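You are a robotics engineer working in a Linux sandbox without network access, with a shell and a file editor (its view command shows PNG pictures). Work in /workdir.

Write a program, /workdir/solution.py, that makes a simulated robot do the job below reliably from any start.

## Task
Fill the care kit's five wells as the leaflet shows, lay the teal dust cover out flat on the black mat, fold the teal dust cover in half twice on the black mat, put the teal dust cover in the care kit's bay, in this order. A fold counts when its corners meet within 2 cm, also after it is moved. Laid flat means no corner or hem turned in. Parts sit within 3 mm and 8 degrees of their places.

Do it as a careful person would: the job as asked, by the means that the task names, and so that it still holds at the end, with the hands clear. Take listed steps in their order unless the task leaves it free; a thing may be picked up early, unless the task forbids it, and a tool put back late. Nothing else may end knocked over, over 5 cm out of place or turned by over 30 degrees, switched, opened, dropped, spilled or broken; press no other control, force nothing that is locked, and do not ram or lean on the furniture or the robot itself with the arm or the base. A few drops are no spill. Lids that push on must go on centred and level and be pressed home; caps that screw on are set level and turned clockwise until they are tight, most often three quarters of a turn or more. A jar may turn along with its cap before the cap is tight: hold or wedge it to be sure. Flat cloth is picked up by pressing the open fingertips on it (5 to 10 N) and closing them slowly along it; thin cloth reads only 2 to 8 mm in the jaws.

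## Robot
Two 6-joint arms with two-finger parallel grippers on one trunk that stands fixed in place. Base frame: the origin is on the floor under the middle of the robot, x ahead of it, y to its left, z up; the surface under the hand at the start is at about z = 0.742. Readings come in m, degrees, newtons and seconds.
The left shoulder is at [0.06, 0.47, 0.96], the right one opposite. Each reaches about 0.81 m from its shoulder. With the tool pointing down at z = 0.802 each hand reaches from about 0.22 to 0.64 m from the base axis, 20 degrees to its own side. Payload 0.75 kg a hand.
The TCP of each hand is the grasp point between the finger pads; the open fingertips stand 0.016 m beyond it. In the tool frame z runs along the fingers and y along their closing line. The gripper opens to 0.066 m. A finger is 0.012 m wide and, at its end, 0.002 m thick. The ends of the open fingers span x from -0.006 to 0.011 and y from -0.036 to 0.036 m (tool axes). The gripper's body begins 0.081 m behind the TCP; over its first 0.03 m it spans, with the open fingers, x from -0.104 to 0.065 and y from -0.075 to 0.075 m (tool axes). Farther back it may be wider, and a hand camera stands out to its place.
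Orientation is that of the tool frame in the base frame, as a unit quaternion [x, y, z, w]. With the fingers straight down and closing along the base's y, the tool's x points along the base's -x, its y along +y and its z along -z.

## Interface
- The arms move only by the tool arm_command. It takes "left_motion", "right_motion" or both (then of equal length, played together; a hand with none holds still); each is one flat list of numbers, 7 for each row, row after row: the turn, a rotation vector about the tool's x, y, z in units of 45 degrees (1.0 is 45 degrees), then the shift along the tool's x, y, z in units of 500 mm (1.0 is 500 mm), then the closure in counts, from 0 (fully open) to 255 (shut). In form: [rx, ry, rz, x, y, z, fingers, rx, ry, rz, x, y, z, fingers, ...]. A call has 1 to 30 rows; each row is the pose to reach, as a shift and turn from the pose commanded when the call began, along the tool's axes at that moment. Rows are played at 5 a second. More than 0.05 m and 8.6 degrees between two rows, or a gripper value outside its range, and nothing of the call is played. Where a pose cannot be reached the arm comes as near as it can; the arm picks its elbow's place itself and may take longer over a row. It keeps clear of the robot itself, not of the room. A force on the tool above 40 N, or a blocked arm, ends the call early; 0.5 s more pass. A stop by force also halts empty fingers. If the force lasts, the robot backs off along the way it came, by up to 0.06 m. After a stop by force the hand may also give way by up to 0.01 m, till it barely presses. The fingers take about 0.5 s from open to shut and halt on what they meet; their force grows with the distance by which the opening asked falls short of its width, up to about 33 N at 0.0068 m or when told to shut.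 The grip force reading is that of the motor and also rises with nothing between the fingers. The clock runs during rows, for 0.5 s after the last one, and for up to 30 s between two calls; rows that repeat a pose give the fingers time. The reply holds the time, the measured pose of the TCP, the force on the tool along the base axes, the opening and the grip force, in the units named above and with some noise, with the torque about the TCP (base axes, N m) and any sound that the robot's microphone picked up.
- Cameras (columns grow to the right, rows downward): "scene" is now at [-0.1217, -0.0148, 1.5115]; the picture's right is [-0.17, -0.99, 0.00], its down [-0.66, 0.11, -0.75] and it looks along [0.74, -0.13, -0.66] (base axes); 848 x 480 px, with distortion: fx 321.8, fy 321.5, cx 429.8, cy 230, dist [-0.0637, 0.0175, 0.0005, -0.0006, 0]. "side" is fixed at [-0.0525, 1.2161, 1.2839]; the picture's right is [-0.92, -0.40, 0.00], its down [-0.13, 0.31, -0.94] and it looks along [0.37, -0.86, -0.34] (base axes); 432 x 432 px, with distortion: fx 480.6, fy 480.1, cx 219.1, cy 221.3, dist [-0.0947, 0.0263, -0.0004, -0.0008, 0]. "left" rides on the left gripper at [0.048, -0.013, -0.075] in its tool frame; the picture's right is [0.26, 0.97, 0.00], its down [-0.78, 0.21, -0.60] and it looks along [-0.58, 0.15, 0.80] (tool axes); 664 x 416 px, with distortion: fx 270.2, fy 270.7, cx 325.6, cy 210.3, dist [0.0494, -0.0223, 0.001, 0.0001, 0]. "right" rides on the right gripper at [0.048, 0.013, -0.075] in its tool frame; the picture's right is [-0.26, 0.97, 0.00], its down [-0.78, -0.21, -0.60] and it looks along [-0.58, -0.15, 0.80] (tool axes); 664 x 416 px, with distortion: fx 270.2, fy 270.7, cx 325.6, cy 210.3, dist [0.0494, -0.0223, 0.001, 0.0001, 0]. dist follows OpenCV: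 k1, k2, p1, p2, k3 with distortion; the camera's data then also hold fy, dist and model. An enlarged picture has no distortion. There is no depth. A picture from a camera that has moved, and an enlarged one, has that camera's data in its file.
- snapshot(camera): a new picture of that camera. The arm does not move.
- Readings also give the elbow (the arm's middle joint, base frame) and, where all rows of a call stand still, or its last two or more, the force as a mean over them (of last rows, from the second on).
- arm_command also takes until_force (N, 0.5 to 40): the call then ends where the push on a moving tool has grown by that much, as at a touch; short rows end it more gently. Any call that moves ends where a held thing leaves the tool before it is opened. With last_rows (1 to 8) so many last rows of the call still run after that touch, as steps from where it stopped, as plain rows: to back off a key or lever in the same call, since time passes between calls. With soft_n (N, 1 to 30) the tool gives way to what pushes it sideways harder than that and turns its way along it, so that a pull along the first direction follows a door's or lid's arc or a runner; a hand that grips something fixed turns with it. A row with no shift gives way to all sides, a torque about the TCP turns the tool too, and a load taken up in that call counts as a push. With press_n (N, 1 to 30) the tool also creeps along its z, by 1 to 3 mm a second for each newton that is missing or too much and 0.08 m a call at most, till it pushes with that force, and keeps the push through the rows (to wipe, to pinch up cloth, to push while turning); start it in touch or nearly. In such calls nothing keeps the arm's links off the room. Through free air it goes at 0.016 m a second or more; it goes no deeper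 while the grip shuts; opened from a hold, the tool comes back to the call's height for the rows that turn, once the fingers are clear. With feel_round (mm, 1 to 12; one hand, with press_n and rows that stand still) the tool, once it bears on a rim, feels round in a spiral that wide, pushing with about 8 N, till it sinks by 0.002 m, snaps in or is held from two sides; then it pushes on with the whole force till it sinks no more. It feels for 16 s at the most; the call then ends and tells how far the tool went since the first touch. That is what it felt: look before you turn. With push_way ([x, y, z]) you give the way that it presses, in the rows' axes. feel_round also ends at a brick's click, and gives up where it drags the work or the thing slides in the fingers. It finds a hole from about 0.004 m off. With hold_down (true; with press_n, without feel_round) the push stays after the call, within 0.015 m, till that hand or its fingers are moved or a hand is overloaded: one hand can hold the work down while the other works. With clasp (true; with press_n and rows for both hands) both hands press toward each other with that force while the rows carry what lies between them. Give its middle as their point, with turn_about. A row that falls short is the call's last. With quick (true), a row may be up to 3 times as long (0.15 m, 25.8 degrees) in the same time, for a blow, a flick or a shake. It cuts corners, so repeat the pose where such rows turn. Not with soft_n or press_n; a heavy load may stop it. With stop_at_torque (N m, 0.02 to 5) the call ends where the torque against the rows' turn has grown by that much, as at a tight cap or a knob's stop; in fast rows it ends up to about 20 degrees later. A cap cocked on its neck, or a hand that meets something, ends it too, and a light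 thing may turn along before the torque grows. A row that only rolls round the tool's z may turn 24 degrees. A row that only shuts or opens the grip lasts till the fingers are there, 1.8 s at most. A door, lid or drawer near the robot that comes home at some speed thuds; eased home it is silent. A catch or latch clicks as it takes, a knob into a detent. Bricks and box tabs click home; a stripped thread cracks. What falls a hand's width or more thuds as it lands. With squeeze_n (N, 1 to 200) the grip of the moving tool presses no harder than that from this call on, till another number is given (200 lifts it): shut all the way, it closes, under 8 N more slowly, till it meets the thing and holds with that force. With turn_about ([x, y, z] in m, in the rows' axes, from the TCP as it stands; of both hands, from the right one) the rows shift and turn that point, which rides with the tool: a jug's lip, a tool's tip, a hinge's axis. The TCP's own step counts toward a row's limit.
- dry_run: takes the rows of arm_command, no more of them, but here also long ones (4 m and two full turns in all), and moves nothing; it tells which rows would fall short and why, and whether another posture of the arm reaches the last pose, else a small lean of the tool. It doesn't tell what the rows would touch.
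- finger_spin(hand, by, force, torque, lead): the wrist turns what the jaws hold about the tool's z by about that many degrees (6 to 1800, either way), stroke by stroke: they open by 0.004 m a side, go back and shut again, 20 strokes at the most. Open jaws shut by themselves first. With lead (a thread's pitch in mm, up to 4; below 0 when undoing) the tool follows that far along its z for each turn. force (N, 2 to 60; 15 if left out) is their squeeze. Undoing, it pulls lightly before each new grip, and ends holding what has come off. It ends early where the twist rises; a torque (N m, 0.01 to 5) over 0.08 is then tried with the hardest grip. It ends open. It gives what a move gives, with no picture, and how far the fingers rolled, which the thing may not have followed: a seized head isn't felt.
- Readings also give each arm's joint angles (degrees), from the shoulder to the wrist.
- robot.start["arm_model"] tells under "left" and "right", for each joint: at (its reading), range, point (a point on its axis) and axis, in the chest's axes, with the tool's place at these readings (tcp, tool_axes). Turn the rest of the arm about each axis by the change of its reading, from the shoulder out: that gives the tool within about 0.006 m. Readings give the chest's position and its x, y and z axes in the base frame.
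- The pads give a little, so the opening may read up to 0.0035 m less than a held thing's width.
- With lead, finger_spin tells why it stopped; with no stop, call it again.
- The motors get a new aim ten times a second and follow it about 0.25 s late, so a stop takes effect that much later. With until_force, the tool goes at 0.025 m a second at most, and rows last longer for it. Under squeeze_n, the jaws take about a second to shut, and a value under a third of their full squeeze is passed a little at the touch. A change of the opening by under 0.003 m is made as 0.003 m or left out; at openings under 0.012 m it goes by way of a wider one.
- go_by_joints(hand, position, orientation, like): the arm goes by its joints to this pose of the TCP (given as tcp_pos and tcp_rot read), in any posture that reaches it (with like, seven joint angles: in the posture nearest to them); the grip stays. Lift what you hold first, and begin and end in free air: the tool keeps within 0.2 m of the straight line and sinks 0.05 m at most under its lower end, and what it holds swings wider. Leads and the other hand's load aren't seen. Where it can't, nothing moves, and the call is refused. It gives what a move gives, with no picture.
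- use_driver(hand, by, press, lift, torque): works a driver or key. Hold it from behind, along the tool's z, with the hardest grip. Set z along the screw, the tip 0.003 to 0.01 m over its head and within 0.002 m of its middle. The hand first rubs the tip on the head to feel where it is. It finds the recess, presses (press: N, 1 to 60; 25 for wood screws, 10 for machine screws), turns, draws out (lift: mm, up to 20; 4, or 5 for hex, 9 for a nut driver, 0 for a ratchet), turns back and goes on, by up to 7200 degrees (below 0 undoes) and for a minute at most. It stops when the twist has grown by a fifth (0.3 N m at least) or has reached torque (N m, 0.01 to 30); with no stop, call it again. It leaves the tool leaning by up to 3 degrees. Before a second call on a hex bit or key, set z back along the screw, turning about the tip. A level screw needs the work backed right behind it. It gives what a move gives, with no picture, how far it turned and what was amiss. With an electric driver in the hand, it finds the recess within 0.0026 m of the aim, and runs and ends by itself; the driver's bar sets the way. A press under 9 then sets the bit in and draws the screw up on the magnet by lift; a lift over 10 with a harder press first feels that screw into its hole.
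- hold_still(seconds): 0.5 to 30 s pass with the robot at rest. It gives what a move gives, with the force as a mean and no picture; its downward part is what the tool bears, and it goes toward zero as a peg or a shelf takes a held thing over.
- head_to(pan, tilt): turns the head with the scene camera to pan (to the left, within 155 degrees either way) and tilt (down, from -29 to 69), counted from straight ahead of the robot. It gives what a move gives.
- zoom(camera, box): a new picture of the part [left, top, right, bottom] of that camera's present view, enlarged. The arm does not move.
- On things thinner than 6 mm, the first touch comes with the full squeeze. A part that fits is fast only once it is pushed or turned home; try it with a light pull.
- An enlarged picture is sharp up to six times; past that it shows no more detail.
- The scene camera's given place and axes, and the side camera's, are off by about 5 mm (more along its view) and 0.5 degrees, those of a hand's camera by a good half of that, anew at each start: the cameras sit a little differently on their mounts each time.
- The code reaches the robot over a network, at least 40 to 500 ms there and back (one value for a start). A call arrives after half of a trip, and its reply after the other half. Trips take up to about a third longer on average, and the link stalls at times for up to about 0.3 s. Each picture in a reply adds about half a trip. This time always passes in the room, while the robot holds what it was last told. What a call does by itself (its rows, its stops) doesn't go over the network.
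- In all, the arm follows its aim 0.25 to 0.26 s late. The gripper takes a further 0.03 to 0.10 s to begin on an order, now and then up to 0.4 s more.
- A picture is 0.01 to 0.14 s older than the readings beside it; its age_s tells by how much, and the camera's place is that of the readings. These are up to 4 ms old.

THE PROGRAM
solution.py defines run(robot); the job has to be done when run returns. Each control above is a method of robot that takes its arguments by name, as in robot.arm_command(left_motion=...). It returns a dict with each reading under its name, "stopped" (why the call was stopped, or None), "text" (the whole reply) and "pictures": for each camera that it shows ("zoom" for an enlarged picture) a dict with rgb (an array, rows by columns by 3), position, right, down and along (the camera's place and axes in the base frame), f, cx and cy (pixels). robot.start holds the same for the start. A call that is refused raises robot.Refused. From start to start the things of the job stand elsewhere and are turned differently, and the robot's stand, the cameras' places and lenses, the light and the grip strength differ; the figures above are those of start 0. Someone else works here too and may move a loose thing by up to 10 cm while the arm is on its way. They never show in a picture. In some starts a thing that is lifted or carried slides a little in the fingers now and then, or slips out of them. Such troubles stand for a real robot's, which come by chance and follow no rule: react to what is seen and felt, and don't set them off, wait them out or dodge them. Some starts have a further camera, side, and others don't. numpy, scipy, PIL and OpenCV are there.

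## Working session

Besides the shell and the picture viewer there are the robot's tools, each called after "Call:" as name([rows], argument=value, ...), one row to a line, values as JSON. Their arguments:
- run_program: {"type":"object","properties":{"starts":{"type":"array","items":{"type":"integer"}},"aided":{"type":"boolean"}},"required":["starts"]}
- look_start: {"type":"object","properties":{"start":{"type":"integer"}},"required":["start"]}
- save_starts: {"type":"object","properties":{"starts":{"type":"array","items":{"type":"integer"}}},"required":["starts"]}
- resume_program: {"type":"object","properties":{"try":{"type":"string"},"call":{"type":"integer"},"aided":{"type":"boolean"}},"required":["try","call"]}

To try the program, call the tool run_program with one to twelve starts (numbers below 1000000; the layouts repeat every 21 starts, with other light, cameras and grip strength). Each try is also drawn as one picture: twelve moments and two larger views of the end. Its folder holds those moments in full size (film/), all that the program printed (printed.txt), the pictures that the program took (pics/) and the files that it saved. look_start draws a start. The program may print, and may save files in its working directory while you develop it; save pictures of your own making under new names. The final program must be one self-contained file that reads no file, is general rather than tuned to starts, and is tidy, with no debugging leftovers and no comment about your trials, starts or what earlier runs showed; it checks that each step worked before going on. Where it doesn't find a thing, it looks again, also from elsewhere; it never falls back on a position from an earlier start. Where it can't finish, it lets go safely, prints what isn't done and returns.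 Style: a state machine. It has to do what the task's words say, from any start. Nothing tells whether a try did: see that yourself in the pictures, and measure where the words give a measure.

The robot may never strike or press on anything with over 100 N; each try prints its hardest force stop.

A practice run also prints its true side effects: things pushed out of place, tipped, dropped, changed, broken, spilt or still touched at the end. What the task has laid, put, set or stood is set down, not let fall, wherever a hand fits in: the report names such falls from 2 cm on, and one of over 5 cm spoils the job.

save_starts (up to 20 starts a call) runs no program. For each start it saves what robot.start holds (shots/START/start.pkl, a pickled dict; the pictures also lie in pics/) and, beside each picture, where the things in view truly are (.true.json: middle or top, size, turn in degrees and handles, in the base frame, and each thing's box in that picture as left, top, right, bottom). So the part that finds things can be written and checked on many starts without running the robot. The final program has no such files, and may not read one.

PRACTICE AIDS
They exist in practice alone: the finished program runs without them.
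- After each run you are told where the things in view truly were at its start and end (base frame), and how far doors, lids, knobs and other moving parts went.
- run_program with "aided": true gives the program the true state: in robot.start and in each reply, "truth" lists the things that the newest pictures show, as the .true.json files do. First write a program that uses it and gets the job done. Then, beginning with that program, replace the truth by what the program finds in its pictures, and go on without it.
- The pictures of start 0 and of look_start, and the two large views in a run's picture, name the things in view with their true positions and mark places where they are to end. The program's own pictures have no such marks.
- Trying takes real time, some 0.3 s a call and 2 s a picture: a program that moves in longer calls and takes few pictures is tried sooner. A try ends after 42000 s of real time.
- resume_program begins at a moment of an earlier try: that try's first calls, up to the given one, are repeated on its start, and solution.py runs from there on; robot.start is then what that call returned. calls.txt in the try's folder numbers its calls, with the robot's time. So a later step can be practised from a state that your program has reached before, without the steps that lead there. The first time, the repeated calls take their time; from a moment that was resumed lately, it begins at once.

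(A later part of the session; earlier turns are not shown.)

View /workdir/pics/a.png

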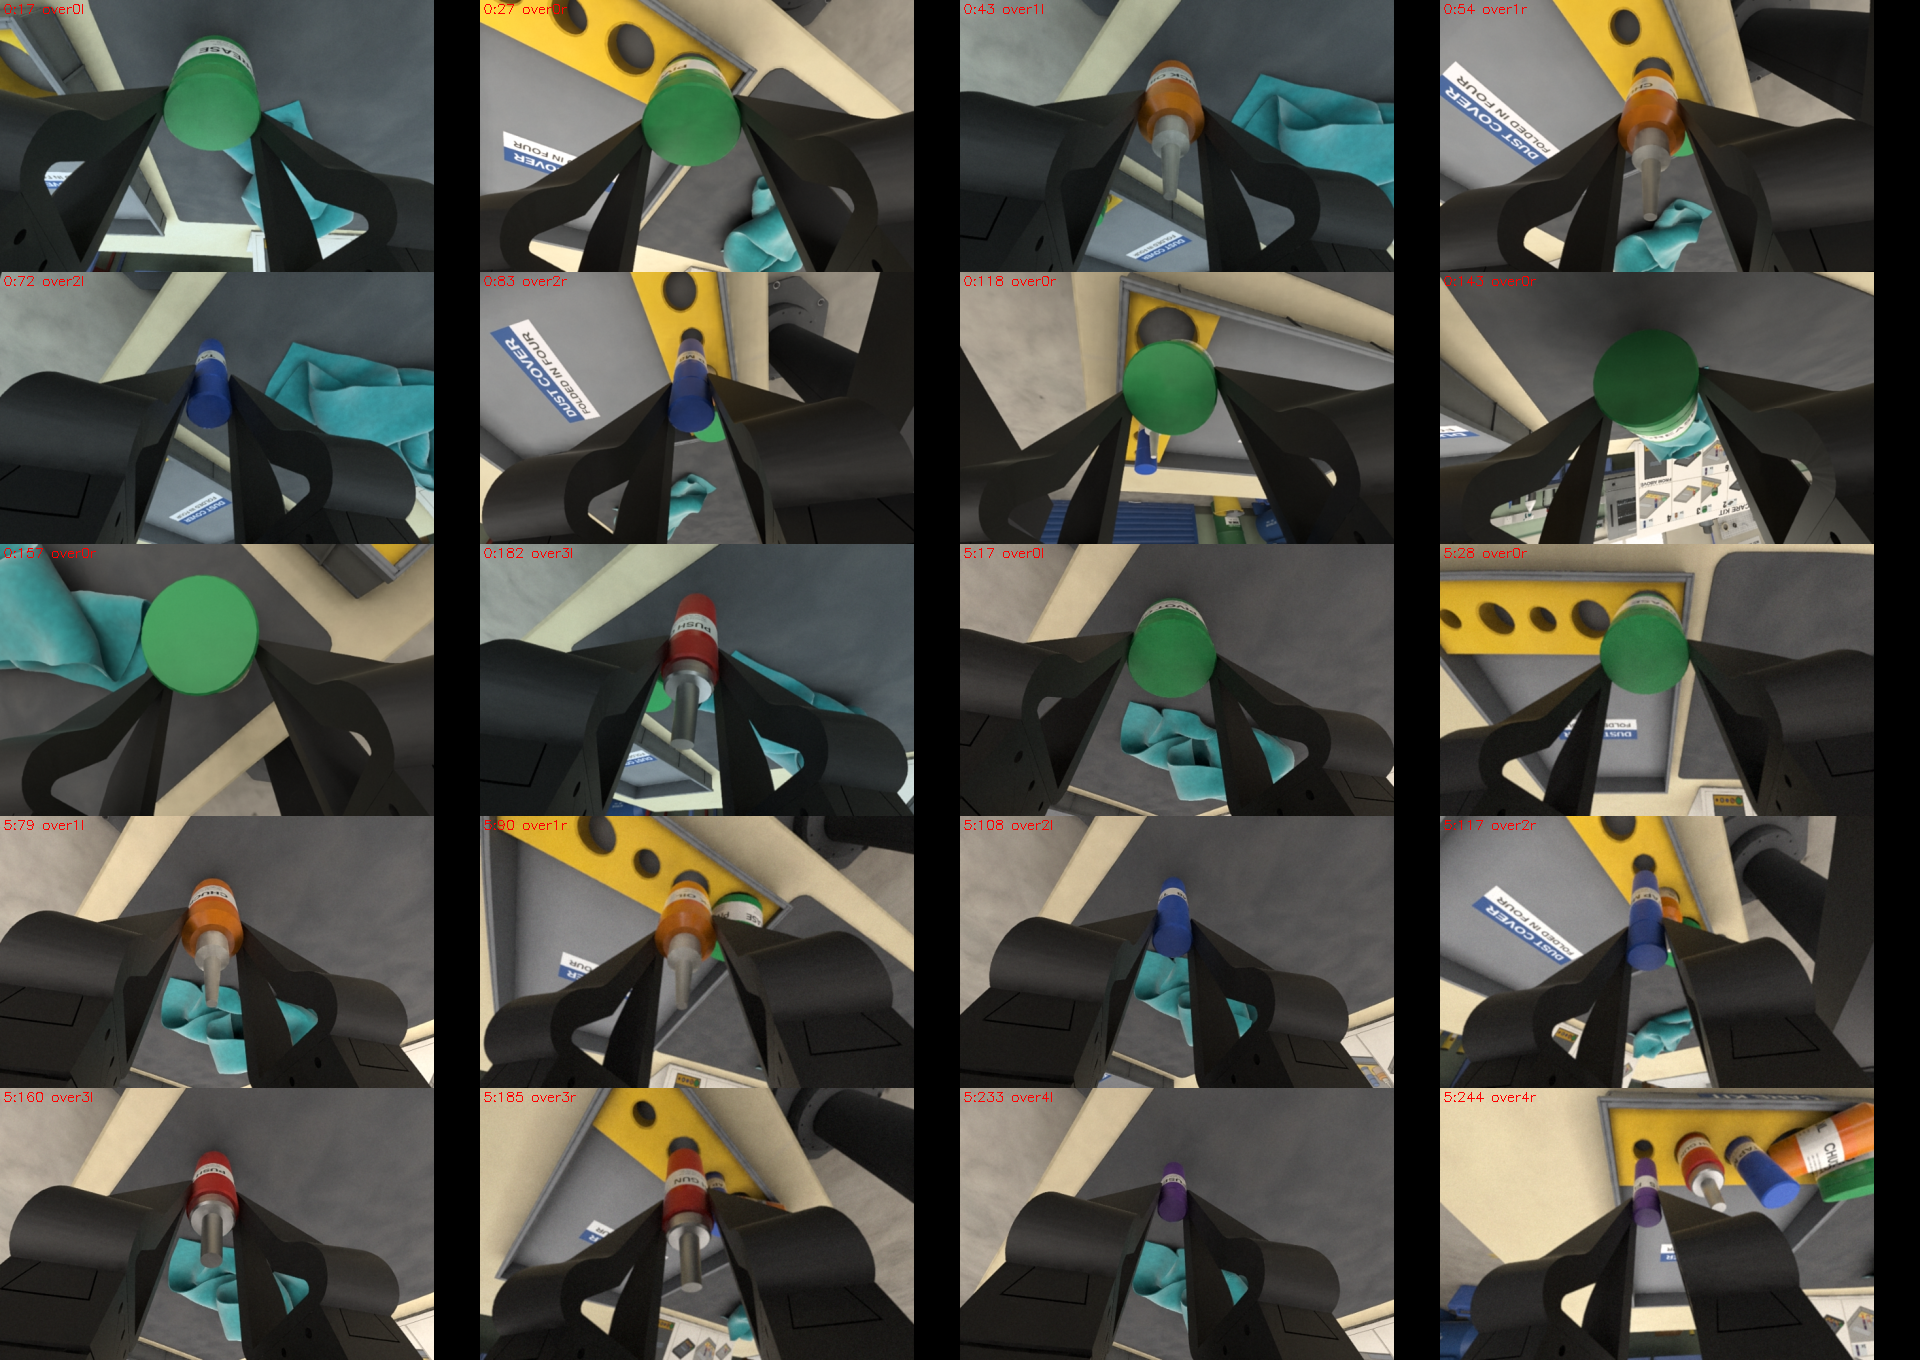

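```bash
cd /workdir/dev; cat p1_base.py p2_arm.py
```

```text
"""Packs a care kit with two arms: five containers into their wells, then the dust cover, spread and folded, into the bay."""
import collections
import copy
import itertools
import math

import cv2
import numpy as np
from scipy import ndimage
from scipy.optimize import least_squares, minimize
from scipy.spatial.transform import Rotation

HANDS = ("left", "right")
SIDE = {"left": 1.0, "right": -1.0}
OTHER = {"left": "right", "right": "left"}
UP = np.array([0.0, 0.0, 1.0])

MAT_Z = 0.742
TABLE_Z = MAT_Z - 0.002
MAT_HALF = np.array([0.2, 0.25])
FULL_OPENING = 0.066
TIP = np.array([0.003, 0.0, 0.016])  # middle of the fingers' ends, in the tool frame
CAMERA_PLACE = np.array([0.048, 0.0, -0.075])


class Trouble(Exception):
    """A step did not work."""


# ---------------------------------------------------------------- geometry

def unit(v):
    v = np.asarray(v, float)
    return v / np.maximum(np.linalg.norm(v, axis=-1, keepdims=True), 1e-12)


def length(v):
    return np.linalg.norm(v, axis=-1)


def rot(vector):
    return cv2.Rodrigues(np.asarray(vector, float))[0]


def rotvec(matrix):
    return Rotation.from_matrix(matrix).as_rotvec()


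def cross(a, b):
    return a[..., [1, 2, 0]] * b[..., [2, 0, 1]] - a[..., [2, 0, 1]] * b[..., [1, 2, 0]]


def at(xy, z):
    """Points of the plane, set at height z."""
    xy = np.asarray(xy, float)[..., :2]
    return np.concatenate([xy, np.broadcast_to(np.asarray(z, float)[..., None], xy.shape[:-1] + (1,))], -1)


def heading(v):
    return math.degrees(math.atan2(v[1], v[0]))


def way(degrees):
    return np.array([math.cos(math.radians(degrees)), math.sin(math.radians(degrees))])


def wrap(degrees, period=360.0):
    return (degrees + period / 2) % period - period / 2


def normal_of(v):
    """The plane vector turned a quarter turn to the left."""
    v = np.asarray(v, float)
    return np.stack([-v[..., 1], v[..., 0]], -1)


def attitude(azimuth, tilt=0.0, bank=0.0):
    """Tool axes: fingers down, swung by tilt toward the azimuth and by bank to its left; jaws close across it."""
    a, t, b = np.radians([azimuth, tilt, bank])
    return rot([0, 0, a]) @ rot([b, 0, 0]) @ rot([0, -t, 0]) @ np.diag([-1.0, 1.0, -1.0])


class Camera:
    """One picture, with its lens and pose."""

    def __init__(self, picture):
        self.rgb = picture["rgb"]
        self.pos = np.array(picture["position"], float)
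        u, _, v = np.linalg.svd(np.array([picture["right"], picture["down"], picture["along"]], float).T)
        self.axes = u @ v
        self.focal = np.array([picture["f"], picture.get("fy", picture["f"])], float)
        self.centre = np.array([picture["cx"], picture["cy"]], float)
        self.lens = np.array(picture.get("dist", np.zeros(5)), float)
        self.size = np.array(self.rgb.shape[1::-1])

    def placed(self, axes, pos):
        other = copy.copy(self)
        other.axes, other.pos = axes, pos
        return other

    def _distort(self, x, y):
        k1, k2, p1, p2, k3 = self.lens
        r2 = np.minimum(x * x + y * y, 3.0)
        gain = 1 + r2 * (k1 + r2 * (k2 + r2 * k3))
        return x * gain + 2 * p1 * x * y + p2 * (r2 + 2 * x * x), y * gain + p1 * (r2 + 2 * y * y) + 2 * p2 * x * y

    def pixel(self, points):
        local = (np.asarray(points, float) - self.pos) @ self.axes
        depth = np.maximum(local[..., 2], 1e-3)
        return np.stack(self._distort(local[..., 0] / depth, local[..., 1] / depth), -1) * self.focal + self.centre

    def local_ray(self, pixels):
        seen = (np.asarray(pixels, float) - self.centre) / self.focal
        x, y = seen[..., 0], seen[..., 1]
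        for _ in range(6):
            dx, dy = self._distort(x, y)
            x, y = x + seen[..., 0] - dx, y + seen[..., 1] - dy
        return unit(np.stack([x, y, np.ones_like(x)], -1))

    def ray(self, pixels):
        return self.local_ray(pixels) @ self.axes.T

    def ground(self, pixels, z):
        ray = self.ray(pixels)
        return self.pos + ray * ((z - self.pos[2]) / ray[..., 2])[..., None]

    def shows(self, points, margin=0.0):
        pixels = self.pixel(points)
        ahead = (np.asarray(points) - self.pos) @ self.axes[:, 2] > 0.02
        return ahead & (pixels >= margin).all(-1) & (pixels <= self.size - 1 - margin).all(-1)

    def light(self):
        """The picture in linear light."""
        return (self.rgb.astype(np.float32) / 255) ** 2.2


def sample(image, pixels, outside=np.nan, order=1):
    return ndimage.map_coordinates(image, [pixels[..., 1], pixels[..., 0]], order=order, cval=outside, output=float)


class Grid:
    """A raster over the table: rows run along x, columns along y."""

    def __init__(self, low, high, cell):
        self.low, self.cell = np.asarray(low, float), cell
        self.shape = tuple(np.ceil((np.asarray(high) - self.low) / cell).astype(int))
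        self.xy = self.place(np.stack(np.indices(self.shape), -1))

    def place(self, index):
        return self.low + np.asarray(index, float) * self.cell

    def index(self, xy):
        return (np.asarray(xy, float)[..., :2] - self.low) / self.cell

    def read(self, image, xy, outside=0.0, order=0):
        return sample(image, np.atleast_2d(self.index(xy))[..., ::-1], outside, order)

    def view(self, camera, z, image=None):
        """The camera's picture (or an image of its size), laid onto the plane at height z."""
        pixels = camera.pixel(at(self.xy, z)).astype(np.float32)
        return cv2.remap(camera.rgb if image is None else image, pixels[..., 0], pixels[..., 1], cv2.INTER_LINEAR)

    def fill(self, polygon):
        mask = np.zeros(self.shape, np.uint8)
        cv2.fillPoly(mask, [np.round(self.index(polygon)[:, ::-1] * 16).astype(np.int32)], 1, shift=4)
        return mask > 0


# ---------------------------------------------------------------- arms

JOINTS = [0, 1, 3, 4, 5, 6]
WRIST_BACK = 0.2  # from the TCP back to the wrist
ELBOW_STRAIGHT = math.radians(11)


class Arm:
    """Kinematics of one arm, as its motors read it and as it truly stands.

    The fit holds: six joint offsets, a turn and a shift of the arm's foot, a turn and a shift of the
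    hand camera on its mount, and the flex of elbow and wrist under the arm's weight.
    """

    FIT_MEAN = np.r_[np.zeros(18), -0.001, -0.002]
    FIT_SPREAD = np.r_[[0.02, 0.01, 0.01, 0.06, 0.02, 0.02], [0.008] * 3, [0.008] * 3, [0.004] * 3, [0.002] * 3,
                       0.0005, 0.001]

    def __init__(self, name, start):
        model, chest = start["arm_model"][name], np.array(start["chest position"], float)
        frame = np.array(start["chest axes"], float).T
        self.name = name
        self.zero = np.radians(np.array(model["at"], float)[JOINTS])
        self.limits = np.radians(np.array(model["range"], float)[JOINTS])
        self.points = np.array(model["point"], float)[JOINTS] @ frame.T + chest
        self.axes = unit(np.array(model["axis"], float)[JOINTS]) @ frame.T
        self.tcp = frame @ model["tcp"] + chest
        self.tool = Rotation.from_matrix(frame @ np.array(model["tool_axes"], float).T).as_matrix()
        self.shoulder = self.points[1]
        self.fit = self.FIT_MEAN.copy()
        self.grip = 0.0
        self.read(start)
        self.aim, self.adrift = self.q.copy(), True

    def read(self, reply):
        rough = np.radians(np.array(reply[self.name + "_joint angles"], float)[JOINTS])
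        self.read_pos = np.array(reply[self.name + "_tcp_pos"], float)
        pos, axes, points, ways = self.chain(rough)
        shift = self.jacobian(pos, points, ways)[:3]
        self.q = rough + shift.T @ np.linalg.solve(shift @ shift.T + 1e-3 * np.eye(3), self.read_pos - pos)
        self.read_axes = self.chain(self.q)[1]
        self.opening = reply[self.name + "_width"]
        self.force = np.array(reply[self.name + "_wrist_force"], float)

    def chain(self, q):
        """Tool pose, joint places and joint axes for the joint angles q."""
        turn, shift = np.eye(3), np.zeros(3)
        points, ways = np.empty((6, 3)), np.empty((6, 3))
        for j in range(6):
            points[j], ways[j] = turn @ self.points[j] + shift, turn @ self.axes[j]
            turn = turn @ rot(self.axes[j] * (q[j] - self.zero[j]))
            shift = points[j] - turn @ self.points[j]
        return turn @ self.tcp + shift, turn @ self.tool, points, ways

    @staticmethod
    def jacobian(pos, points, ways):
        return np.vstack([cross(ways, pos - points).T, ways.T])

    @staticmethod
    def load(pos, points, ways):
        """Rough torque of the arm's own weight on each joint."""
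        middles = np.array([points[1] + points[2], points[2] + points[4], points[4] + pos]) / 2
        carried = np.array([[1, 1, 1], [1, 1, 1], [0, 1, 1], [0, 0, 1], [0, 0, 1], [0, 0, 1]]) * [7.8, 7.8, 8.8]
        lever = carried @ middles - carried.sum(1)[:, None] * points
        return lever[:, 0] * ways[:, 1] - lever[:, 1] * ways[:, 0]

    def true_chain(self, q, fit=None):
        fit = self.fit if fit is None else fit
        pos, _, points, ways = self.chain(q)
        flex = self.load(pos, points, ways) * [0, 0, fit[18], 0, fit[19], 0]
        pos, axes, points, ways = self.chain(q + fit[:6] + flex)
        turn = rot(fit[6:9])
        shift = self.shoulder + fit[9:12] - turn @ self.shoulder
        return turn @ pos + shift, turn @ axes, points @ turn.T + shift, ways @ turn.T

    @property
    def pose(self):
        return self.true_chain(self.q)[:2]

    @property
    def tip(self):
        pos, axes = self.pose
        return pos + axes @ TIP

    def camera_pose(self, q, mount, fit=None):
        """True pose of the hand camera, whose stated place in the tool frame is mount."""
        fit = self.fit if fit is None else fit
        pos, axes = self.true_chain(q, fit)[:2]
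        return axes @ rot(fit[12:15]) @ mount[0], pos + axes @ (mount[1] + fit[15:18])

    def solve(self, pos, axes, q):
        """Joint readings, near q, at which the tool truly has this pose; None where it is out of reach."""
        q = np.array(q, float)
        for _ in range(25):
            now, now_axes, points, ways = self.true_chain(q)
            error = np.r_[pos - now, cv2.Rodrigues(axes @ now_axes.T)[0].ravel()]
            if abs(error).max() < 5e-5:
                free = (q > self.limits[:, 0] + 0.05).all() and (q < self.limits[:, 1] - 0.05).all()
                return q if free and q[2] > ELBOW_STRAIGHT + 0.15 else None
            jac = self.jacobian(now, points, ways)
            step = np.linalg.solve(jac.T @ jac + 1e-6 * np.eye(6), jac.T @ error)
            q += step * min(1.0, 0.4 / abs(step).max())
        return None

    def stretch(self, pos, axes):
        """Distance from the shoulder to the wrist, with a surcharge for a low wrist; beyond 0.59 it is out of reach."""
        wrist = pos - WRIST_BACK * axes[:, 2] - self.shoulder
        return length(wrist) + 0.27 * max(-wrist[2], 0.0)

    def bearing(self, pos):
        return heading(np.asarray(pos)[:2] - self.shoulder[:2])

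    def guess(self, pos, axes):
        """Joint angles near the pose, with the elbow up and the forearm not rolled."""
        side, wrist = SIDE[self.name], pos - WRIST_BACK * axes[:, 2] - self.shoulder
        bearing = heading(wrist)
        half = math.acos(min(length(wrist) / 0.606, 0.99))
        rise = math.atan2(wrist[2], length(wrist[:2]))
        lift, bend = math.pi / 2 - rise - half - ELBOW_STRAIGHT, 2 * half + ELBOW_STRAIGHT
        tilt = math.atan2(axes[:2, 2] @ way(bearing), -axes[2, 2])
        roll = wrap(heading(axes[:2, 1]) - 90 - bearing)
        return np.array([-side * math.radians(bearing), lift, bend, 0.0, math.pi - lift - bend - tilt,
                         side * math.radians(roll)])

    def posture(self, pos, axes):
        """Joint readings for the pose, or None."""
        if not 0.2 < self.stretch(pos, axes) < 0.6:
            return None
        return self.solve(pos, axes, self.guess(pos, axes))

    def play(self, q):
        """How far each joint sags beyond its aim, and how far friction lets it trail."""
        pos, _, points, ways = self.chain(q)
        load = self.load(pos, points, ways)
        sag = np.array([0, 0.18 * load[1], 0.1 * load[2], 0, 0, 0])
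        trail = np.array([0.16, 0.35 + 0.1 * abs(load[1]), 0.45, 0.22, 0.25, 0.25])
        return np.radians(sag), np.radians(trail)


def tip_pose(tip, axes):
    """The tool pose that puts the fingers' ends at tip."""
    return np.asarray(tip, float) - axes @ TIP, axes


def blend(start, goal, share):
    """The pose part of the way between two poses."""
    return start[0] + (goal[0] - start[0]) * share, start[1] @ rot(rotvec(start[1].T @ goal[1]) * share)


def counts(opening):
    return float(np.clip(255 * (1 - opening / FULL_OPENING), 0, 255))


class Rig:
    """The robot's controls, in true coordinates and with the joints' sag and friction made up for."""

    def __init__(self, robot):
        self.robot = robot
        self.arms = {name: Arm(name, robot.start) for name in HANDS}
        self.stopped = None
        self.head_turn, self.head_shift = np.eye(3), np.zeros(3)
        self.head = None

    def __getitem__(self, name):
        return self.arms[name]

    def note(self, reply):
        for arm in self.arms.values():
            arm.read(reply)
        self.stopped = reply["stopped"]
        return reply

    def wait(self, seconds):
        self.note(self.robot.hold_still(seconds=seconds))

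    def jump(self, name, q):
        """Goes to a posture by the joints, in free air; after it the arm's aim is known exactly."""
        arm = self[name]
        aim = q - arm.play(q)[0]
        pos, axes = arm.chain(aim)[:2]
        like = np.insert(np.degrees(aim), 2, 0.0)
        self.note(self.robot.go_by_joints(hand=name, position=pos.tolist(), like=like.tolist(),
                                          orientation=Rotation.from_matrix(axes).as_quat().tolist()))
        arm.aim, arm.adrift = aim, False

    def send(self, tracks, **options):
        """Plays rows of joint aims and a grip, one list for each hand. False if the robot stopped early."""
        rows = {name: [np.r_[self[name].aim, self[name].grip]] for name in tracks}
        for k in range(len(next(iter(tracks.values())))):
            parts = 1
            for name, track in tracks.items():
                before, after = self[name].chain(rows[name][-1]), self[name].chain(track[k])
                turn = math.degrees(length(rotvec(before[1].T @ after[1])))
                parts = max(parts, math.ceil(length(after[0] - before[0]) / 0.048), math.ceil(turn / 8.3))
            for name, track in tracks.items():
                rows[name] += list(np.linspace(rows[name][-1], track[k], parts + 1)[1:])
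        total = len(next(iter(rows.values()))) - 1
        size = math.ceil(total / math.ceil(total / 30))
        for first in range(1, total + 1, size):
            motions = {}
            for name, track in rows.items():
                arm = self[name]
                origin, frame = arm.chain(arm.aim)[:2]
                motions[name + "_motion"] = flat = []
                for row in track[first:first + size]:
                    pos, axes = arm.chain(row)[:2]
                    flat += np.r_[np.degrees(rotvec(frame.T @ axes)) / 45, (pos - origin) @ frame / 0.5, row[6]].tolist()
            self.note(self.robot.arm_command(**motions, **options))
            for name, track in rows.items():
                arm, last = self[name], track[first:first + size][-1]
                arm.aim, arm.grip = last[:6], last[6]
                if self.stopped:
                    arm.aim, arm.adrift = arm.q - arm.play(arm.q)[0], True
            if self.stopped:
                return False
        return True

    def trace(self, paths, speed, spin, begin=None):
        """Joint readings, row by row, that take each hand along its path of poses; the hands keep in step."""
        postures = {name: [begin[name] if begin else self[name].q] for name in paths}
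        now = {name: self[name].true_chain(postures[name][0])[:2] for name in paths}
        legs = len(next(iter(paths.values())))
        spans = []
        for leg in range(legs):
            span = 1e-6
            for name, path in paths.items():
                start, goal = path[leg - 1] if leg else now[name], path[leg]
                span = max(span, length(goal[0] - start[0]) / speed,
                           math.degrees(length(rotvec(start[1].T @ goal[1]))) / spin)
            spans.append(span)
        times = np.r_[0, np.cumsum(spans)]
        for moment in np.linspace(0, times[-1], max(1, math.ceil(times[-1] / 0.2)) + 1)[1:]:
            leg = min(int(np.searchsorted(times, moment)) - 1, legs - 1)
            for name, path in paths.items():
                pose = blend(path[leg - 1] if leg else now[name], path[leg], (moment - times[leg]) / spans[leg])
                q = self[name].solve(*pose, postures[name][-1])
                if q is None:
                    raise Trouble(f"the {name} hand cannot reach {np.round(pose[0], 3)}")
                postures[name].append(q)
        return postures

    def aims(self, name, postures, opening=None):
        """Rows that lead each joint by as much as it will trail."""
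        arm, rows = self[name], []
        grips = np.linspace(arm.grip, arm.grip if opening is None else counts(opening), len(postures))[1:]
        for before, q, closure in zip(postures, postures[1:], grips):
            sag, trail = arm.play(q)
            rows.append(np.r_[q - sag + trail * np.clip((q - before) / 0.0008, -1, 1), closure])
        return rows

    def move(self, paths, speed=0.18, spin=36.0, opening=None, **options):
        """Takes hands along straight legs through the given true poses. False if the robot stopped early."""
        return self.follow(self.trace(paths, speed, spin), opening, **options)

    def follow(self, postures, opening=None, **options):
        openings = opening if isinstance(opening, dict) else dict.fromkeys(postures, opening)
        return self.send({name: self.aims(name, track, openings[name]) for name, track in postures.items()}, **options)

    def creep(self, name, goal, rows=1):
        """Rows to a near goal that lead each joint by as much as it trails now, if it goes on the same way."""
        arm = self[name]
        q = arm.solve(*goal, arm.q)
        if q is None:
            raise Trouble(f"the {name} hand cannot reach {np.round(goal[0], 3)}")
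        sag, trail = arm.play(arm.q)
        error = q - arm.q
        lead = (arm.aim + sag - arm.q) * np.sign(error)
        lead = np.where(lead > 0.5 * trail, np.minimum(lead, 2 * trail), 0.85 * trail) * np.sign(error)
        return [np.r_[np.where(abs(error) > 0.0006, step - arm.play(step)[0] + lead, arm.aim), arm.grip]
                for step in np.linspace(arm.q, q, rows + 1)[1:]]

    def settle(self, goals, within=0.0008, tries=4):
        """Works off what is left between the hands and their goals, in free air."""
        for _ in range(tries):
            tracks = {name: self.creep(name, (pos, axes)) for name, (pos, axes) in goals.items()
                      if length(self[name].pose[0] - pos) > within or length(rotvec(self[name].pose[1].T @ axes)) > 0.012}
            if not tracks or not self.send(tracks):
                return

    def jaws(self, names, opening, rows=1, **options):
        """Changes the opening over so many rows while the arms hold their aims."""
        tracks = {name: [np.r_[self[name].aim, closure]
                         for closure in np.linspace(self[name].grip, counts(opening), rows + 1)[1:]] for name in names}
        return self.send(tracks, **options)

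    def turn_head(self, pan, tilt):
        self.note(self.robot.head_to(pan=pan, tilt=tilt))
        self.wait(0.5)

    def _true_camera(self, name, picture):
        camera = Camera(picture)
        if name == "scene":
            return camera.placed(camera.axes @ self.head_turn, camera.pos + camera.axes @ self.head_shift)
        arm = self[name]
        camera.mount = arm.read_axes.T @ camera.axes, (camera.pos - arm.read_pos) @ arm.read_axes
        camera.q, camera.opening = arm.q, arm.opening
        camera.axes, camera.pos = arm.camera_pose(arm.q, camera.mount)
        return camera

    def look(self, name):
        camera = self._true_camera(name, self.robot.snapshot(camera=name)["pictures"][name])
        if name == "scene":
            self.head = camera
        return camera

    def enlarge(self, points, margin=6):
        """An enlarged picture from the head camera that holds all these points."""
        pixels = self.head.pixel(points)
        low = np.clip(pixels.min(0) - margin, 0, self.head.size - 21)
        high = np.clip(pixels.max(0) + margin, low + 20, self.head.size - 1)
        reply = self.robot.zoom(camera="scene", box=[int(v) for v in (*low, *high)])
        return self._true_camera("scene", reply["pictures"]["zoom"])
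```

```bash
cd /workdir/dev; cat p4_plan.py p5_items.py p7_moves.py
```

```text
# ---------------------------------------------------------------- keeping clear of things

def box_points(low, high, step=0.025):
    """Points on the faces of a box."""
    axes = [np.linspace(a, b, max(2, round((b - a) / step) + 1)) for a, b in zip(low, high)]
    points = np.stack(np.meshgrid(*axes), -1).reshape(-1, 3)
    return points[(np.isclose(points, low) | np.isclose(points, high)).any(1)]


HAND_BOXES = np.array([[[-0.104, -0.075, -0.13], [0.065, 0.075, -0.081]],  # gripper body
                       [[0.034, -0.028, -0.09], [0.063, 0.028, -0.06]],  # hand camera
                       [[-0.04, -0.04, -0.24], [0.04, 0.04, -0.13]]])  # wrist
BODY_POINTS = np.vstack([box_points(*box) for box in HAND_BOXES])


def finger_points(opening):
    depth = np.array([0.0, 0.008, 0.018, 0.03, 0.045, 0.06, 0.08])
    return np.vstack([np.c_[TIP[0] + sx * (0.006 + 0.2 * depth),
                            sy * (opening / 2 + outer * (0.003 + 0.4 * depth)), TIP[2] - depth]
                      for sx in (-1, 0, 1) for sy in (-1, 1) for outer in (0, 1)])


class Block:
    """Something that stands on the table: a rounded rectangle in plan, up to a height."""

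    def __init__(self, centre, top, radius=0.0, half=(0.0, 0.0), turn=0.0):
        self.centre, self.top, self.radius, self.half = np.array(centre[:2], float), top, radius, np.array(half, float)
        self.axes = np.array([way(turn), way(turn + 90)])

    def aside(self, xy):
        """Distance in plan."""
        return length(np.maximum(abs((xy[..., :2] - self.centre) @ self.axes.T) - self.half, 0)) - self.radius

    def gap(self, points):
        aside, above = self.aside(points), points[..., 2] - self.top
        return np.hypot(np.maximum(aside, 0), np.maximum(above, 0)) + np.minimum(np.maximum(aside, above), 0)


class Heap(Block):
    """Crumpled cloth, within its silhouette."""

    def __init__(self, outline):
        super().__init__(outline.centre, MAT_Z + 0.075)
        self.outline = outline

    def aside(self, xy):
        return np.maximum(-self.outline.inside(xy), length(xy[..., :2] - self.centre) - 0.25)


def least_gap(blocks, points):
    return min((float(block.gap(points).min()) for block in blocks), default=1.0)


def hand_gap(pose, opening, blocks):
    """The least distance from the hand to the blocks, and from all of it but the fingers to the mat."""
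    body = pose[0] + BODY_POINTS @ pose[1].T
    fingers = pose[0] + finger_points(opening) @ pose[1].T
    return min(body[:, 2].min() - MAT_Z, least_gap(blocks, np.vstack([body, fingers])))


def forearm_gap(arm, q, blocks):
    points = arm.true_chain(q)[2]
    line = np.linspace(points[2], points[4], 8)
    return min(line[:, 2].min() - MAT_Z, least_gap(blocks, line)) - 0.045


def between_hands(first, second, opening=0.03):
    """The least distance between two hands."""
    if length(first[0] - second[0]) > 0.55:
        return 0.1
    gaps = []
    for one, two in ((first, second), (second, first)):
        local = (one[0] + np.vstack([BODY_POINTS, finger_points(opening)]) @ one[1].T - two[0]) @ two[1]
        for low, high in HAND_BOXES:
            gaps.append(length(np.maximum(np.maximum(low - local, local - high), 0)).min())
    return min(min(gaps), length(first[0] - second[0]) - opening - 0.02)


def leaned(arm, tip, axes, stretch=0.575):
    """The pose with the fingers' ends at tip, its axes swung away from the shoulder just enough to reach there."""
    pivot = at(-normal_of(way(arm.bearing(tip))), 0.0)
    poses = [tip_pose(tip, rot(pivot * math.radians(swing)) @ axes) for swing in range(0, 112, 2)]
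    stretches = np.array([arm.stretch(*pose) for pose in poses])
    return poses[int(np.argmax(stretches <= max(stretch, stretches.min())))]


def lifted(arm, pose, z):
    """The pose, raised to at least this height of the fingers' ends."""
    tip = pose[0] + pose[1] @ TIP
    return leaned(arm, at(tip, z), pose[1], max(0.585, arm.stretch(*pose))) if tip[2] < z else pose


def route(rig, goals, blocks, floors, load=None):
    """Postures that take hands up, across at the lowest clear one of these heights, and down to their goal poses.

    load holds the points, in the tool's frame, of what a hand carries.
    """
    best = None
    for floor in floors:
        try:
            rise = rig.trace({name: [lifted(rig[name], rig[name].pose, floor)] for name in goals}, 0.2, 38)
            above = {name: rig[name].posture(*lifted(rig[name], goal, floor)) for name, goal in goals.items()}
            if any(q is None for q in above.values()):
                continue
            descent = rig.trace({name: [goal] for name, goal in goals.items()}, 0.18, 38, above)
        except Trouble:
            continue
        rows = 1 + int(max(np.max(abs(above[name] - rise[name][-1]) / np.radians([4.5, 5, 7, 8, 8, 8])) for name in goals))
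        across = {name: np.linspace(rise[name][-1], above[name], rows + 1) for name in goals}
        gap = 1.0
        for k in range(rows + 1):
            poses = {name: rig[name].true_chain(across[name][k] if name in goals else rig[name].q)[:2] for name in HANDS}
            gap = min([gap, between_hands(*poses.values())] + [hand_gap(poses[name], 0.05, blocks) for name in goals])
            for name in goals if load is not None else ():
                points = poses[name][0] + load @ poses[name][1].T
                gap = min(gap, least_gap(blocks, points), points[:, 2].min() - MAT_Z)
        if best is None or gap > best[0]:
            best = gap, {name: rise[name][:-1] + list(across[name]) + descent[name][1:] for name in goals}
        if gap > 0.018:
            break
    if best is None or best[0] < 0.005:
        raise Trouble("there is no clear way for the hand")
    return best[1]


def travel(rig, goals, blocks, opening=None, floor=0.9):
    """Takes empty hands up, across and down to their goal poses."""
    for name in goals:
        arm = rig[name]
        if arm.adrift:
            rig.move({name: [lifted(arm, arm.pose, floor)]})
            rig.jump(name, arm.q)
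    if not rig.follow(route(rig, goals, blocks, (floor, floor + 0.07, floor + 0.15)), opening):
        raise Trouble(f"the hand was stopped on its way: {rig.stopped}")


# ---------------------------------------------------------------- seeing the containers and the kit

# hue: middle and half width of its colour; rings: (height, radius) of its coloured part; label: heights of the
# white band; grip: height at which the pads take it
Item = collections.namedtuple("Item", "name hue saturation radius height rings label grip")
Place = collections.namedtuple("Place", "foot axis")

ITEMS = (  # in the leaflet's order, which is that of the wells from left to right
    Item("grease tub", (124, 33), 0.28, 0.0245, 0.048, ((0.0, 0.0232), (0.037, 0.0248), (0.047, 0.0247)), (0.009, 0.027), 0.04),
    Item("oil bottle", (26.5, 7), 0.47, 0.0165, 0.098, ((0.0, 0.0164), (0.056, 0.0169), (0.0624, 0.0088)), (0.019, 0.039), 0.046),
    Item("tap tube", (229, 16), 0.24, 0.0105, 0.088, ((0.0, 0.0095), (0.068, 0.0105), (0.0872, 0.0104)), (0.031, 0.047), 0.07),
    Item("grease gun", (3, 15), 0.42, 0.0135, 0.098, ((0.0, 0.013), (0.0617, 0.0138)), (0.029, 0.047), 0.05),
    Item("fuse vial", (292, 40), 0.17, 0.008, 0.056, ((0.001, 0.0067), (0.043, 0.008), (0.0555, 0.008)), (0.026, 0.038), 0.043))

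WELLS = np.array([0.0874, 0.0352, -0.0078, -0.0488, -0.091])  # along the insert, from its middle
WELL_RADII = np.array([0.0252, 0.0173, 0.0114, 0.0144, 0.0088])
WELL_Z = TABLE_Z + 0.024
FLOOR_Z = TABLE_Z + 0.004
RIM_Z = TABLE_Z + 0.034
COMPASS = np.array([way(angle) for angle in range(0, 360, 12)])


def colour_mask(camera, hue, saturation):
    hsv = cv2.cvtColor(cv2.GaussianBlur(camera.rgb.astype(np.float32) / 255, (0, 0), 0.8), cv2.COLOR_RGB2HSV)
    mask = (abs(wrap(hsv[..., 0] - hue[0])) < hue[1]) & (hsv[..., 1] > saturation) & (hsv[..., 1] * hsv[..., 2] > 0.07)
    return cv2.morphologyEx(mask.astype(np.uint8), cv2.MORPH_OPEN, np.ones((3, 3), np.uint8))


def patches(mask):
    """The outlines, in pixels, of the mask's parts."""
    contours = cv2.findContours(mask, cv2.RETR_EXTERNAL, cv2.CHAIN_APPROX_NONE)[0]
    return [contour[:, 0].astype(float) for contour in contours if len(contour) > 10]


def ring_points(rings, place):
    across = unit(cross(place.axis, UP if abs(place.axis[2]) < 0.7 else np.array([1.0, 0.0, 0.0])))
    circle = COMPASS @ [across, cross(place.axis, across)]
    return np.vstack([place.foot + height * place.axis + radius * circle for height, radius in rings])


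def hull_points(item, place, start=0.0):
    return ring_points(((start, item.radius), (item.height, item.radius)), place)


def middle_of(item, place):
    return place.foot + place.axis * item.height / 2


def lying(item, middle, turn, base):
    axis = at(way(turn), 0.0)
    return Place(at(middle, base + item.radius) - axis * item.height / 2, axis)


def block_of(item, place):
    level = length(place.axis[:2])
    top = middle_of(item, place)[2] + abs(place.axis[2]) * item.height / 2 + level * item.radius
    return Block(middle_of(item, place), top, item.radius, (level * item.height / 2, 0.0), heading(place.axis))


class Sighting:
    """How far patches of colour extend in each direction of a picture."""

    def __init__(self, camera, pixels):
        rays = camera.ray(pixels)
        ahead = unit(rays.mean(0))
        right = unit(cross(camera.axes[:, 1], ahead))
        self.pos, self.axes = camera.pos, np.array([right, cross(ahead, right), ahead]).T
        self.extent = self.extent_of(rays) + 0.5 / camera.focal[0]

    def extent_of(self, rays):
        local = rays @ self.axes
        return ((local[:, :2] / np.maximum(local[:, 2:], 1e-3)) @ COMPASS.T).max(0)

    def excess(self, item, place):
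        """By how many metres the patches reach beyond the item's outline; below zero where it may be hidden."""
        rays = ring_points(item.rings, place) - self.pos
        return (self.extent - self.extent_of(rays)) * length(rays.mean(0))


def fit_place(item, sightings, place, shifts, turns=()):
    """Fits the item's place to the sightings: (place, share of its outline that fits).

    shifts and turns are the vectors by which it may well be off, the turns in degrees about its middle.
    """
    shifts, turns = np.reshape(shifts, (-1, 3)), np.radians(np.reshape(turns, (-1, 3)))

    def place_at(x):
        axis = rot(x[len(shifts):] @ turns) @ place.axis
        return Place(middle_of(item, place) + x[:len(shifts)] @ shifts - axis * item.height / 2, axis)

    def excess(x):
        return np.concatenate([sighting.excess(item, place_at(x)) for sighting in sightings])

    def weighted(x):
        miss = excess(x) / scale
        return np.r_[np.sign(miss) * np.sqrt(np.where(miss < 0, np.log1p(miss ** 2), 2 * np.hypot(1, miss) - 2)),
                     x * 0.0007 / scale]

    x = np.zeros(len(shifts) + len(turns))
    for scale in (0.004, 0.0007):
        x = least_squares(weighted, x, max_nfev=15, ftol=1e-3).x
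    miss = excess(x)
    return place_at(x), float(np.mean(abs(miss) < 0.0015) - np.mean(miss > 0.003))


def label_fit(camera, mask, item, place):
    """The share of the item's near side that is coloured where it should be, and not on the label."""
    heights = np.arange(0.002, item.rings[-1][0] - 0.002, 0.001)
    facing = unit(cross(cross(place.axis, camera.pos - place.foot), place.axis))
    seen = sample(mask, camera.pixel(place.foot + np.outer(heights, place.axis) + 0.96 * item.radius * facing), 0, 0) > 0
    on_label = (heights > item.label[0]) & (heights < item.label[1])
    return float(seen[~on_label].mean() - seen[on_label].mean())


def find_item(camera, item, base_at):
    """The item, standing or lying where base_at knows of a support: (how well it fits, place) or None."""
    found, top, level = [], item.rings[-1][0], 0.02 * np.eye(3)[:2]
    mask = colour_mask(camera, item.hue, item.saturation)
    outlines = [outline for outline in patches(mask) if camera.ray(outline)[:, 2].max() < -0.15]
    spots = [camera.ground(outline.mean(0), TABLE_Z + 0.02) for outline in outlines]
    groups = {tuple(k for k, other in enumerate(spots) if length(other - spot) < reach)
              for spot in spots if base_at(spot - [0.04, 0.0, 0.0]) or base_at(spot) for reach in (0.001, 0.05, 0.085)}
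    for group in groups:
        pixels = np.vstack([outlines[k] for k in group])
        sighting, centre = Sighting(camera, pixels), (pixels.min(0) + pixels.max(0)) / 2
        base = base_at(camera.ground(centre, TABLE_Z + top / 2))
        flat = camera.ground(pixels, TABLE_Z + item.radius)[:, :2]
        if base is None or length(np.ptp(flat, axis=0)) < 1.5 * item.radius:
            continue
        fits = [fit_place(item, [sighting], Place(at(camera.ground(centre, base + top / 2), base), UP), level)]
        if min(fits[0][1], label_fit(camera, mask, item, fits[0][0])) < 0.7:
            turn = heading(np.linalg.eigh(np.cov(flat.T))[1][:, 1])
            for start in turn + np.arange(0, 360, 45 if top < 2.5 * item.radius else 180):
                middle = camera.ground(centre, base + item.radius)[:2] + way(start) * (item.height - top) / 2
                fits.append(fit_place(item, [sighting], lying(item, middle, start, base), level, 40 * UP))
        found += [(share + label_fit(camera, mask, item, place) + 0.1 * place.axis[2], place)
                  for place, share in fits if share > 0.15 and base_at(middle_of(item, place))]
    best = max(found, key=lambda fit: fit[0], default=None)
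    return best if best and best[0] > 0.75 else None


def sight_near(camera, item, place, margin):
    """The patches of the item's colour within its outline at this place, widened by the margin; or None."""
    points = ring_points(item.rings, place)
    hull = cv2.convexHull(camera.pixel(points).astype(np.float32))
    slack = margin * camera.focal[0] / length(points.mean(0) - camera.pos)
    near = [outline for outline in patches(colour_mask(camera, item.hue, item.saturation))
            if cv2.pointPolygonTest(hull, tuple(outline.mean(0).tolist()), True) > -slack]
    return Sighting(camera, np.vstack(near)) if near else None


class Kit:
    """The case, placed by the middle and the turn of its row of wells."""

    def __init__(self, centre, turn):
        self.centre, self.turn = np.array(centre, float), turn
        self.axes = np.array([way(turn), way(turn + 90)])
        self.bay = self.place([0.1865, 0.0])
        self.block = Block(self.place([0.1535, 0.0]), RIM_Z, half=(0.188, 0.12), turn=turn)

    def place(self, local):
        return self.centre + np.asarray(local, float) @ self.axes

    def seat(self, number, z=FLOOR_Z):
        return Place(at(self.place([0.0, WELLS[number]]), z), UP)

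    def mouths(self):
        """Points on the edges of the wells, and the outward way at each."""
        points = np.vstack([self.place([0.0, along]) + radius * COMPASS for along, radius in zip(WELLS, WELL_RADII)])
        return at(points, WELL_Z), at(np.tile(COMPASS, (len(WELLS), 1)), 0.0)


def find_kit(camera, on_table):
    """The kit, roughly, from the outline of its yellow insert; or None."""
    parts = [camera.ground(outline, WELL_Z)[:, :2] for outline in patches(colour_mask(camera, (48, 12), 0.6))]
    parts = sorted((part for part in parts if on_table(part.mean(0))), key=len, reverse=True)
    for count in range(1, min(len(parts), 6) + 1):
        centre, size, turn = cv2.minAreaRect(np.vstack(parts[:count]).astype(np.float32))
        if abs(max(size) - 0.227) < 0.012 and abs(min(size) - 0.064) < 0.012:
            return Kit(centre - np.array([0.004, -0.002]), wrap(turn + 90 * (size[0] > size[1]), 180))
    return None


def fit_kit(camera, kit, screens):
    """The kit's place from the wells' edges that these sets of points do not hide: (kit, share of each edge that fits)."""
    light = cv2.GaussianBlur(camera.rgb.astype(np.float32), (0, 0), 0.6)
    yellow = light[..., :2].min(2) - light[..., 2]
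    hidden = (finger_shade(camera, 0.002) if hasattr(camera, "mount") else np.zeros(yellow.shape)).astype(np.uint8)
    for screen in screens:
        cv2.fillConvexPoly(hidden, cv2.convexHull(np.clip(camera.pixel(screen), -2000, 2000).astype(np.int32)), 1)
    yellow[hidden > 0] = np.nan

    def misfit(x):
        points, outward = Kit(kit.centre + x[:2], kit.turn + x[2]).mouths()
        return np.r_[((edges - points[shown]) * outward[shown]).sum(1), x[2] * 0.001]

    x = np.zeros(3)
    for reach in (0.007, 0.003):
        points, outward = Kit(kit.centre + x[:2], kit.turn + x[2]).mouths()
        steps = np.arange(-reach, reach + 0.0001, 0.0002)
        profiles = sample(yellow, camera.pixel(points[:, None] + steps[:, None] * outward[:, None]))
        level = 0.66 * max(np.percentile(np.r_[profiles[~np.isnan(profiles)], 0], 90), 60)
        rises = (np.nan_to_num(profiles[:, :-1], nan=level) < level) & (np.nan_to_num(profiles[:, 1:]) >= level)
        shown = rises.any(1)
        if shown.sum() < 8:
            return kit, np.zeros(len(WELLS))
        crossing = np.where(rises, abs(steps[:-1]), 1).argmin(1)
        edges = (points + (steps[crossing, None] + 0.0001) * outward)[shown]
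        x = least_squares(misfit, x, loss="cauchy", f_scale=reach / 8, x_scale=[0.001, 0.001, 1]).x
    shown[shown] = abs(misfit(x)[:-1]) < 0.001
    return Kit(kit.centre + x[:2], kit.turn + x[2]), shown.reshape(len(WELLS), -1).mean(1)


def find_leaflet(camera, mat):
    """Blocks for the leaflet that leans back behind the mat, from its white foot; none if it does not show."""
    grid = Grid(mat.centre + [0.16, -0.35], mat.centre + [0.33, 0.5], 0.003)
    plan = grid.view(camera, TABLE_Z).astype(float) + 1
    tint, bright = plan[..., 2] / plan[..., 0], plan.mean(2) > 0.6 * np.percentile(plan.mean(2), 90)
    parts, count = ndimage.label(bright & (tint > 1.1 * np.percentile(tint[bright], 15)))
    white = parts == 1 + np.argmax(np.bincount(parts.ravel(), minlength=2)[1:])
    columns = np.flatnonzero(white.any(0))
    if len(columns) < 80:
        return []
    front = grid.place(np.c_[white.argmax(0)[columns], columns])
    turn = -math.degrees(math.atan(np.median((front[30:, 0] - front[:-30, 0]) / (front[30:, 1] - front[:-30, 1]))))
    local = front @ np.array([way(turn), way(turn + 90)]).T
    foot = local[local[:, 0] < np.median(local[:, 0]) + 0.01]
    middle = np.median(foot[:, 0]) * way(turn) + (foot[:, 1].min() + foot[:, 1].max()) / 2 * way(turn + 90)
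    return [Block(middle + way(turn) * (0.2 + back) / 2, TABLE_Z + height, half=((0.2 - back) / 2, 0.215), turn=turn)
            for back, height in ((-0.004, 0.06), (0.022, 0.14), (0.06, 0.27))]


# ---------------------------------------------------------------- handling the containers

SQUEEZE = 16.0

# the hand, how high on the item and how deep it grips, its axes there and at the goal, the goal, and whether that is a well
Move = collections.namedtuple("Move", "name height depth take put goal packs")


def swing_onto(start, end):
    """The shortest turn that takes one direction onto another."""
    normal = cross(start, end)
    return rot(unit(normal) * math.atan2(length(normal), start @ end))


def stands(place):
    return place.axis[2] > 0.8


def grip_pose(place, axes, height, depth):
    """The pose in which the fingers reach so deep past the item's axis, at this height on it."""
    return tip_pose(place.foot + height * place.axis + depth * axes[:, 2], axes)


def best_grip(arm, place, tilt, height, depth, opening, blocks):
    """The best axes for a hand that is tilted so far against the item's axis: (cost, axes) or None."""
    options, frame = [], swing_onto(UP, place.axis)
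    for azimuth in heading(place.axis) + np.arange(0, 360, 15):
        axes = frame @ attitude(azimuth, tilt)
        pose = grip_pose(place, axes, height, depth)
        swing, stretch = wrap(azimuth_of(axes) - arm.bearing(pose[0])), arm.stretch(*pose)
        if axes[2, 2] < -0.55 and abs(axes[2, 1]) < 0.2 and abs(swing) < 140 and 0.24 < stretch < 0.583:
            gap = hand_gap(pose, opening, blocks)
            if gap > 0.003:
                view = least_gap(blocks, np.linspace(place.foot, pose[0] + axes @ CAMERA_PLACE + 0.03 * UP, 12))
                cost = (8 * (1 + axes[2, 2]) + (swing / 90) ** 2 + 60 * max(stretch - 0.565, 0)
                        + 200 * max(0.016 - gap, 0) + 150 * np.clip(0.012 - view, 0, 0.02))
                options.append((cost, axes, pose))
    for cost, axes, pose in sorted(options, key=lambda option: option[0]):
        q = arm.posture(*pose)
        if q is not None and abs(q[5]) < 2.6 and abs(q[4]) > 0.3 and forearm_gap(arm, q, blocks) > 0.01:
            return cost, axes
    return None


def clear_opening(item, packs=False):
    return min(2 * item.radius + (0.009 if packs else 0.022), FULL_OPENING)


def plan_move(arms, item, place, goal, blocks, packs=False):
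    """The best way for one of these arms to take the item from its place to the goal; or None."""
    if stands(place):
        tilts, height, depth = range(0, 30 if packs else 50, 10), item.grip, 0.007
    else:
        tilts = (-45, 45, -36, 36, -54, 54) if stands(goal) else (-90, 90, -70, 70, -55, 55)
        height, depth = item.height / 2, min(item.radius - 0.004, 0.01)
    moves = []
    for arm, tilt in itertools.product(arms, tilts):
        take = best_grip(arm, place, tilt, height, depth, clear_opening(item), blocks)
        put = take and best_grip(arm, goal, tilt, height, depth, clear_opening(item, packs), blocks)
        if put:
            moves.append((take[0] + put[0], Move(arm.name, height, depth, take[1], put[1], goal, packs)))
    return min(moves, key=lambda move: move[0])[1] if moves else None


class Load:
    """An item in a hand, and its place in the tool's frame."""

    def __init__(self, arm, item, place):
        self.arm, self.item = arm, item
        pos, axes = arm.pose
        self.foot, self.axis = (place.foot - pos) @ axes * [1, 0, 1], unit(place.axis @ axes * [1, 0, 1])

    @property
    def place(self):
        pos, axes = self.arm.pose
        return Place(pos + axes @ self.foot, axes @ self.axis)

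    @property
    def points(self):
        return hull_points(self.item, Place(self.foot, self.axis))

    def held(self):
        return abs(self.arm.opening - 2 * self.item.radius + 0.001) < 0.006

    def pose_for(self, place, axes):
        """The tool's pose, with axes near these, that brings the item to this place."""
        axes = swing_onto(axes @ self.axis, place.axis) @ axes
        return place.foot - axes @ self.foot, axes

    def review(self, camera):
        """Finds out from the hand's picture whether the item has slid in the fingers."""
        pos, axes = self.arm.pose
        sighting, place = sight_near(camera, self.item, self.place, 0.008), self.place
        if sighting is None:
            raise Slip(f"the {self.item.name} does not show in the hand")
        shifts = [0.001 * cross(place.axis, axes[:, 1]), 0.0005 * axes[:, 1], 0.004 * place.axis]
        seen, share = fit_place(self.item, [sighting], place, shifts, [1.5 * axes[:, 1]])
        hook("review", self, seen, share)
        if share > 0.3:
            self.foot, self.axis = (seen.foot - pos) @ axes, seen.axis @ axes
```

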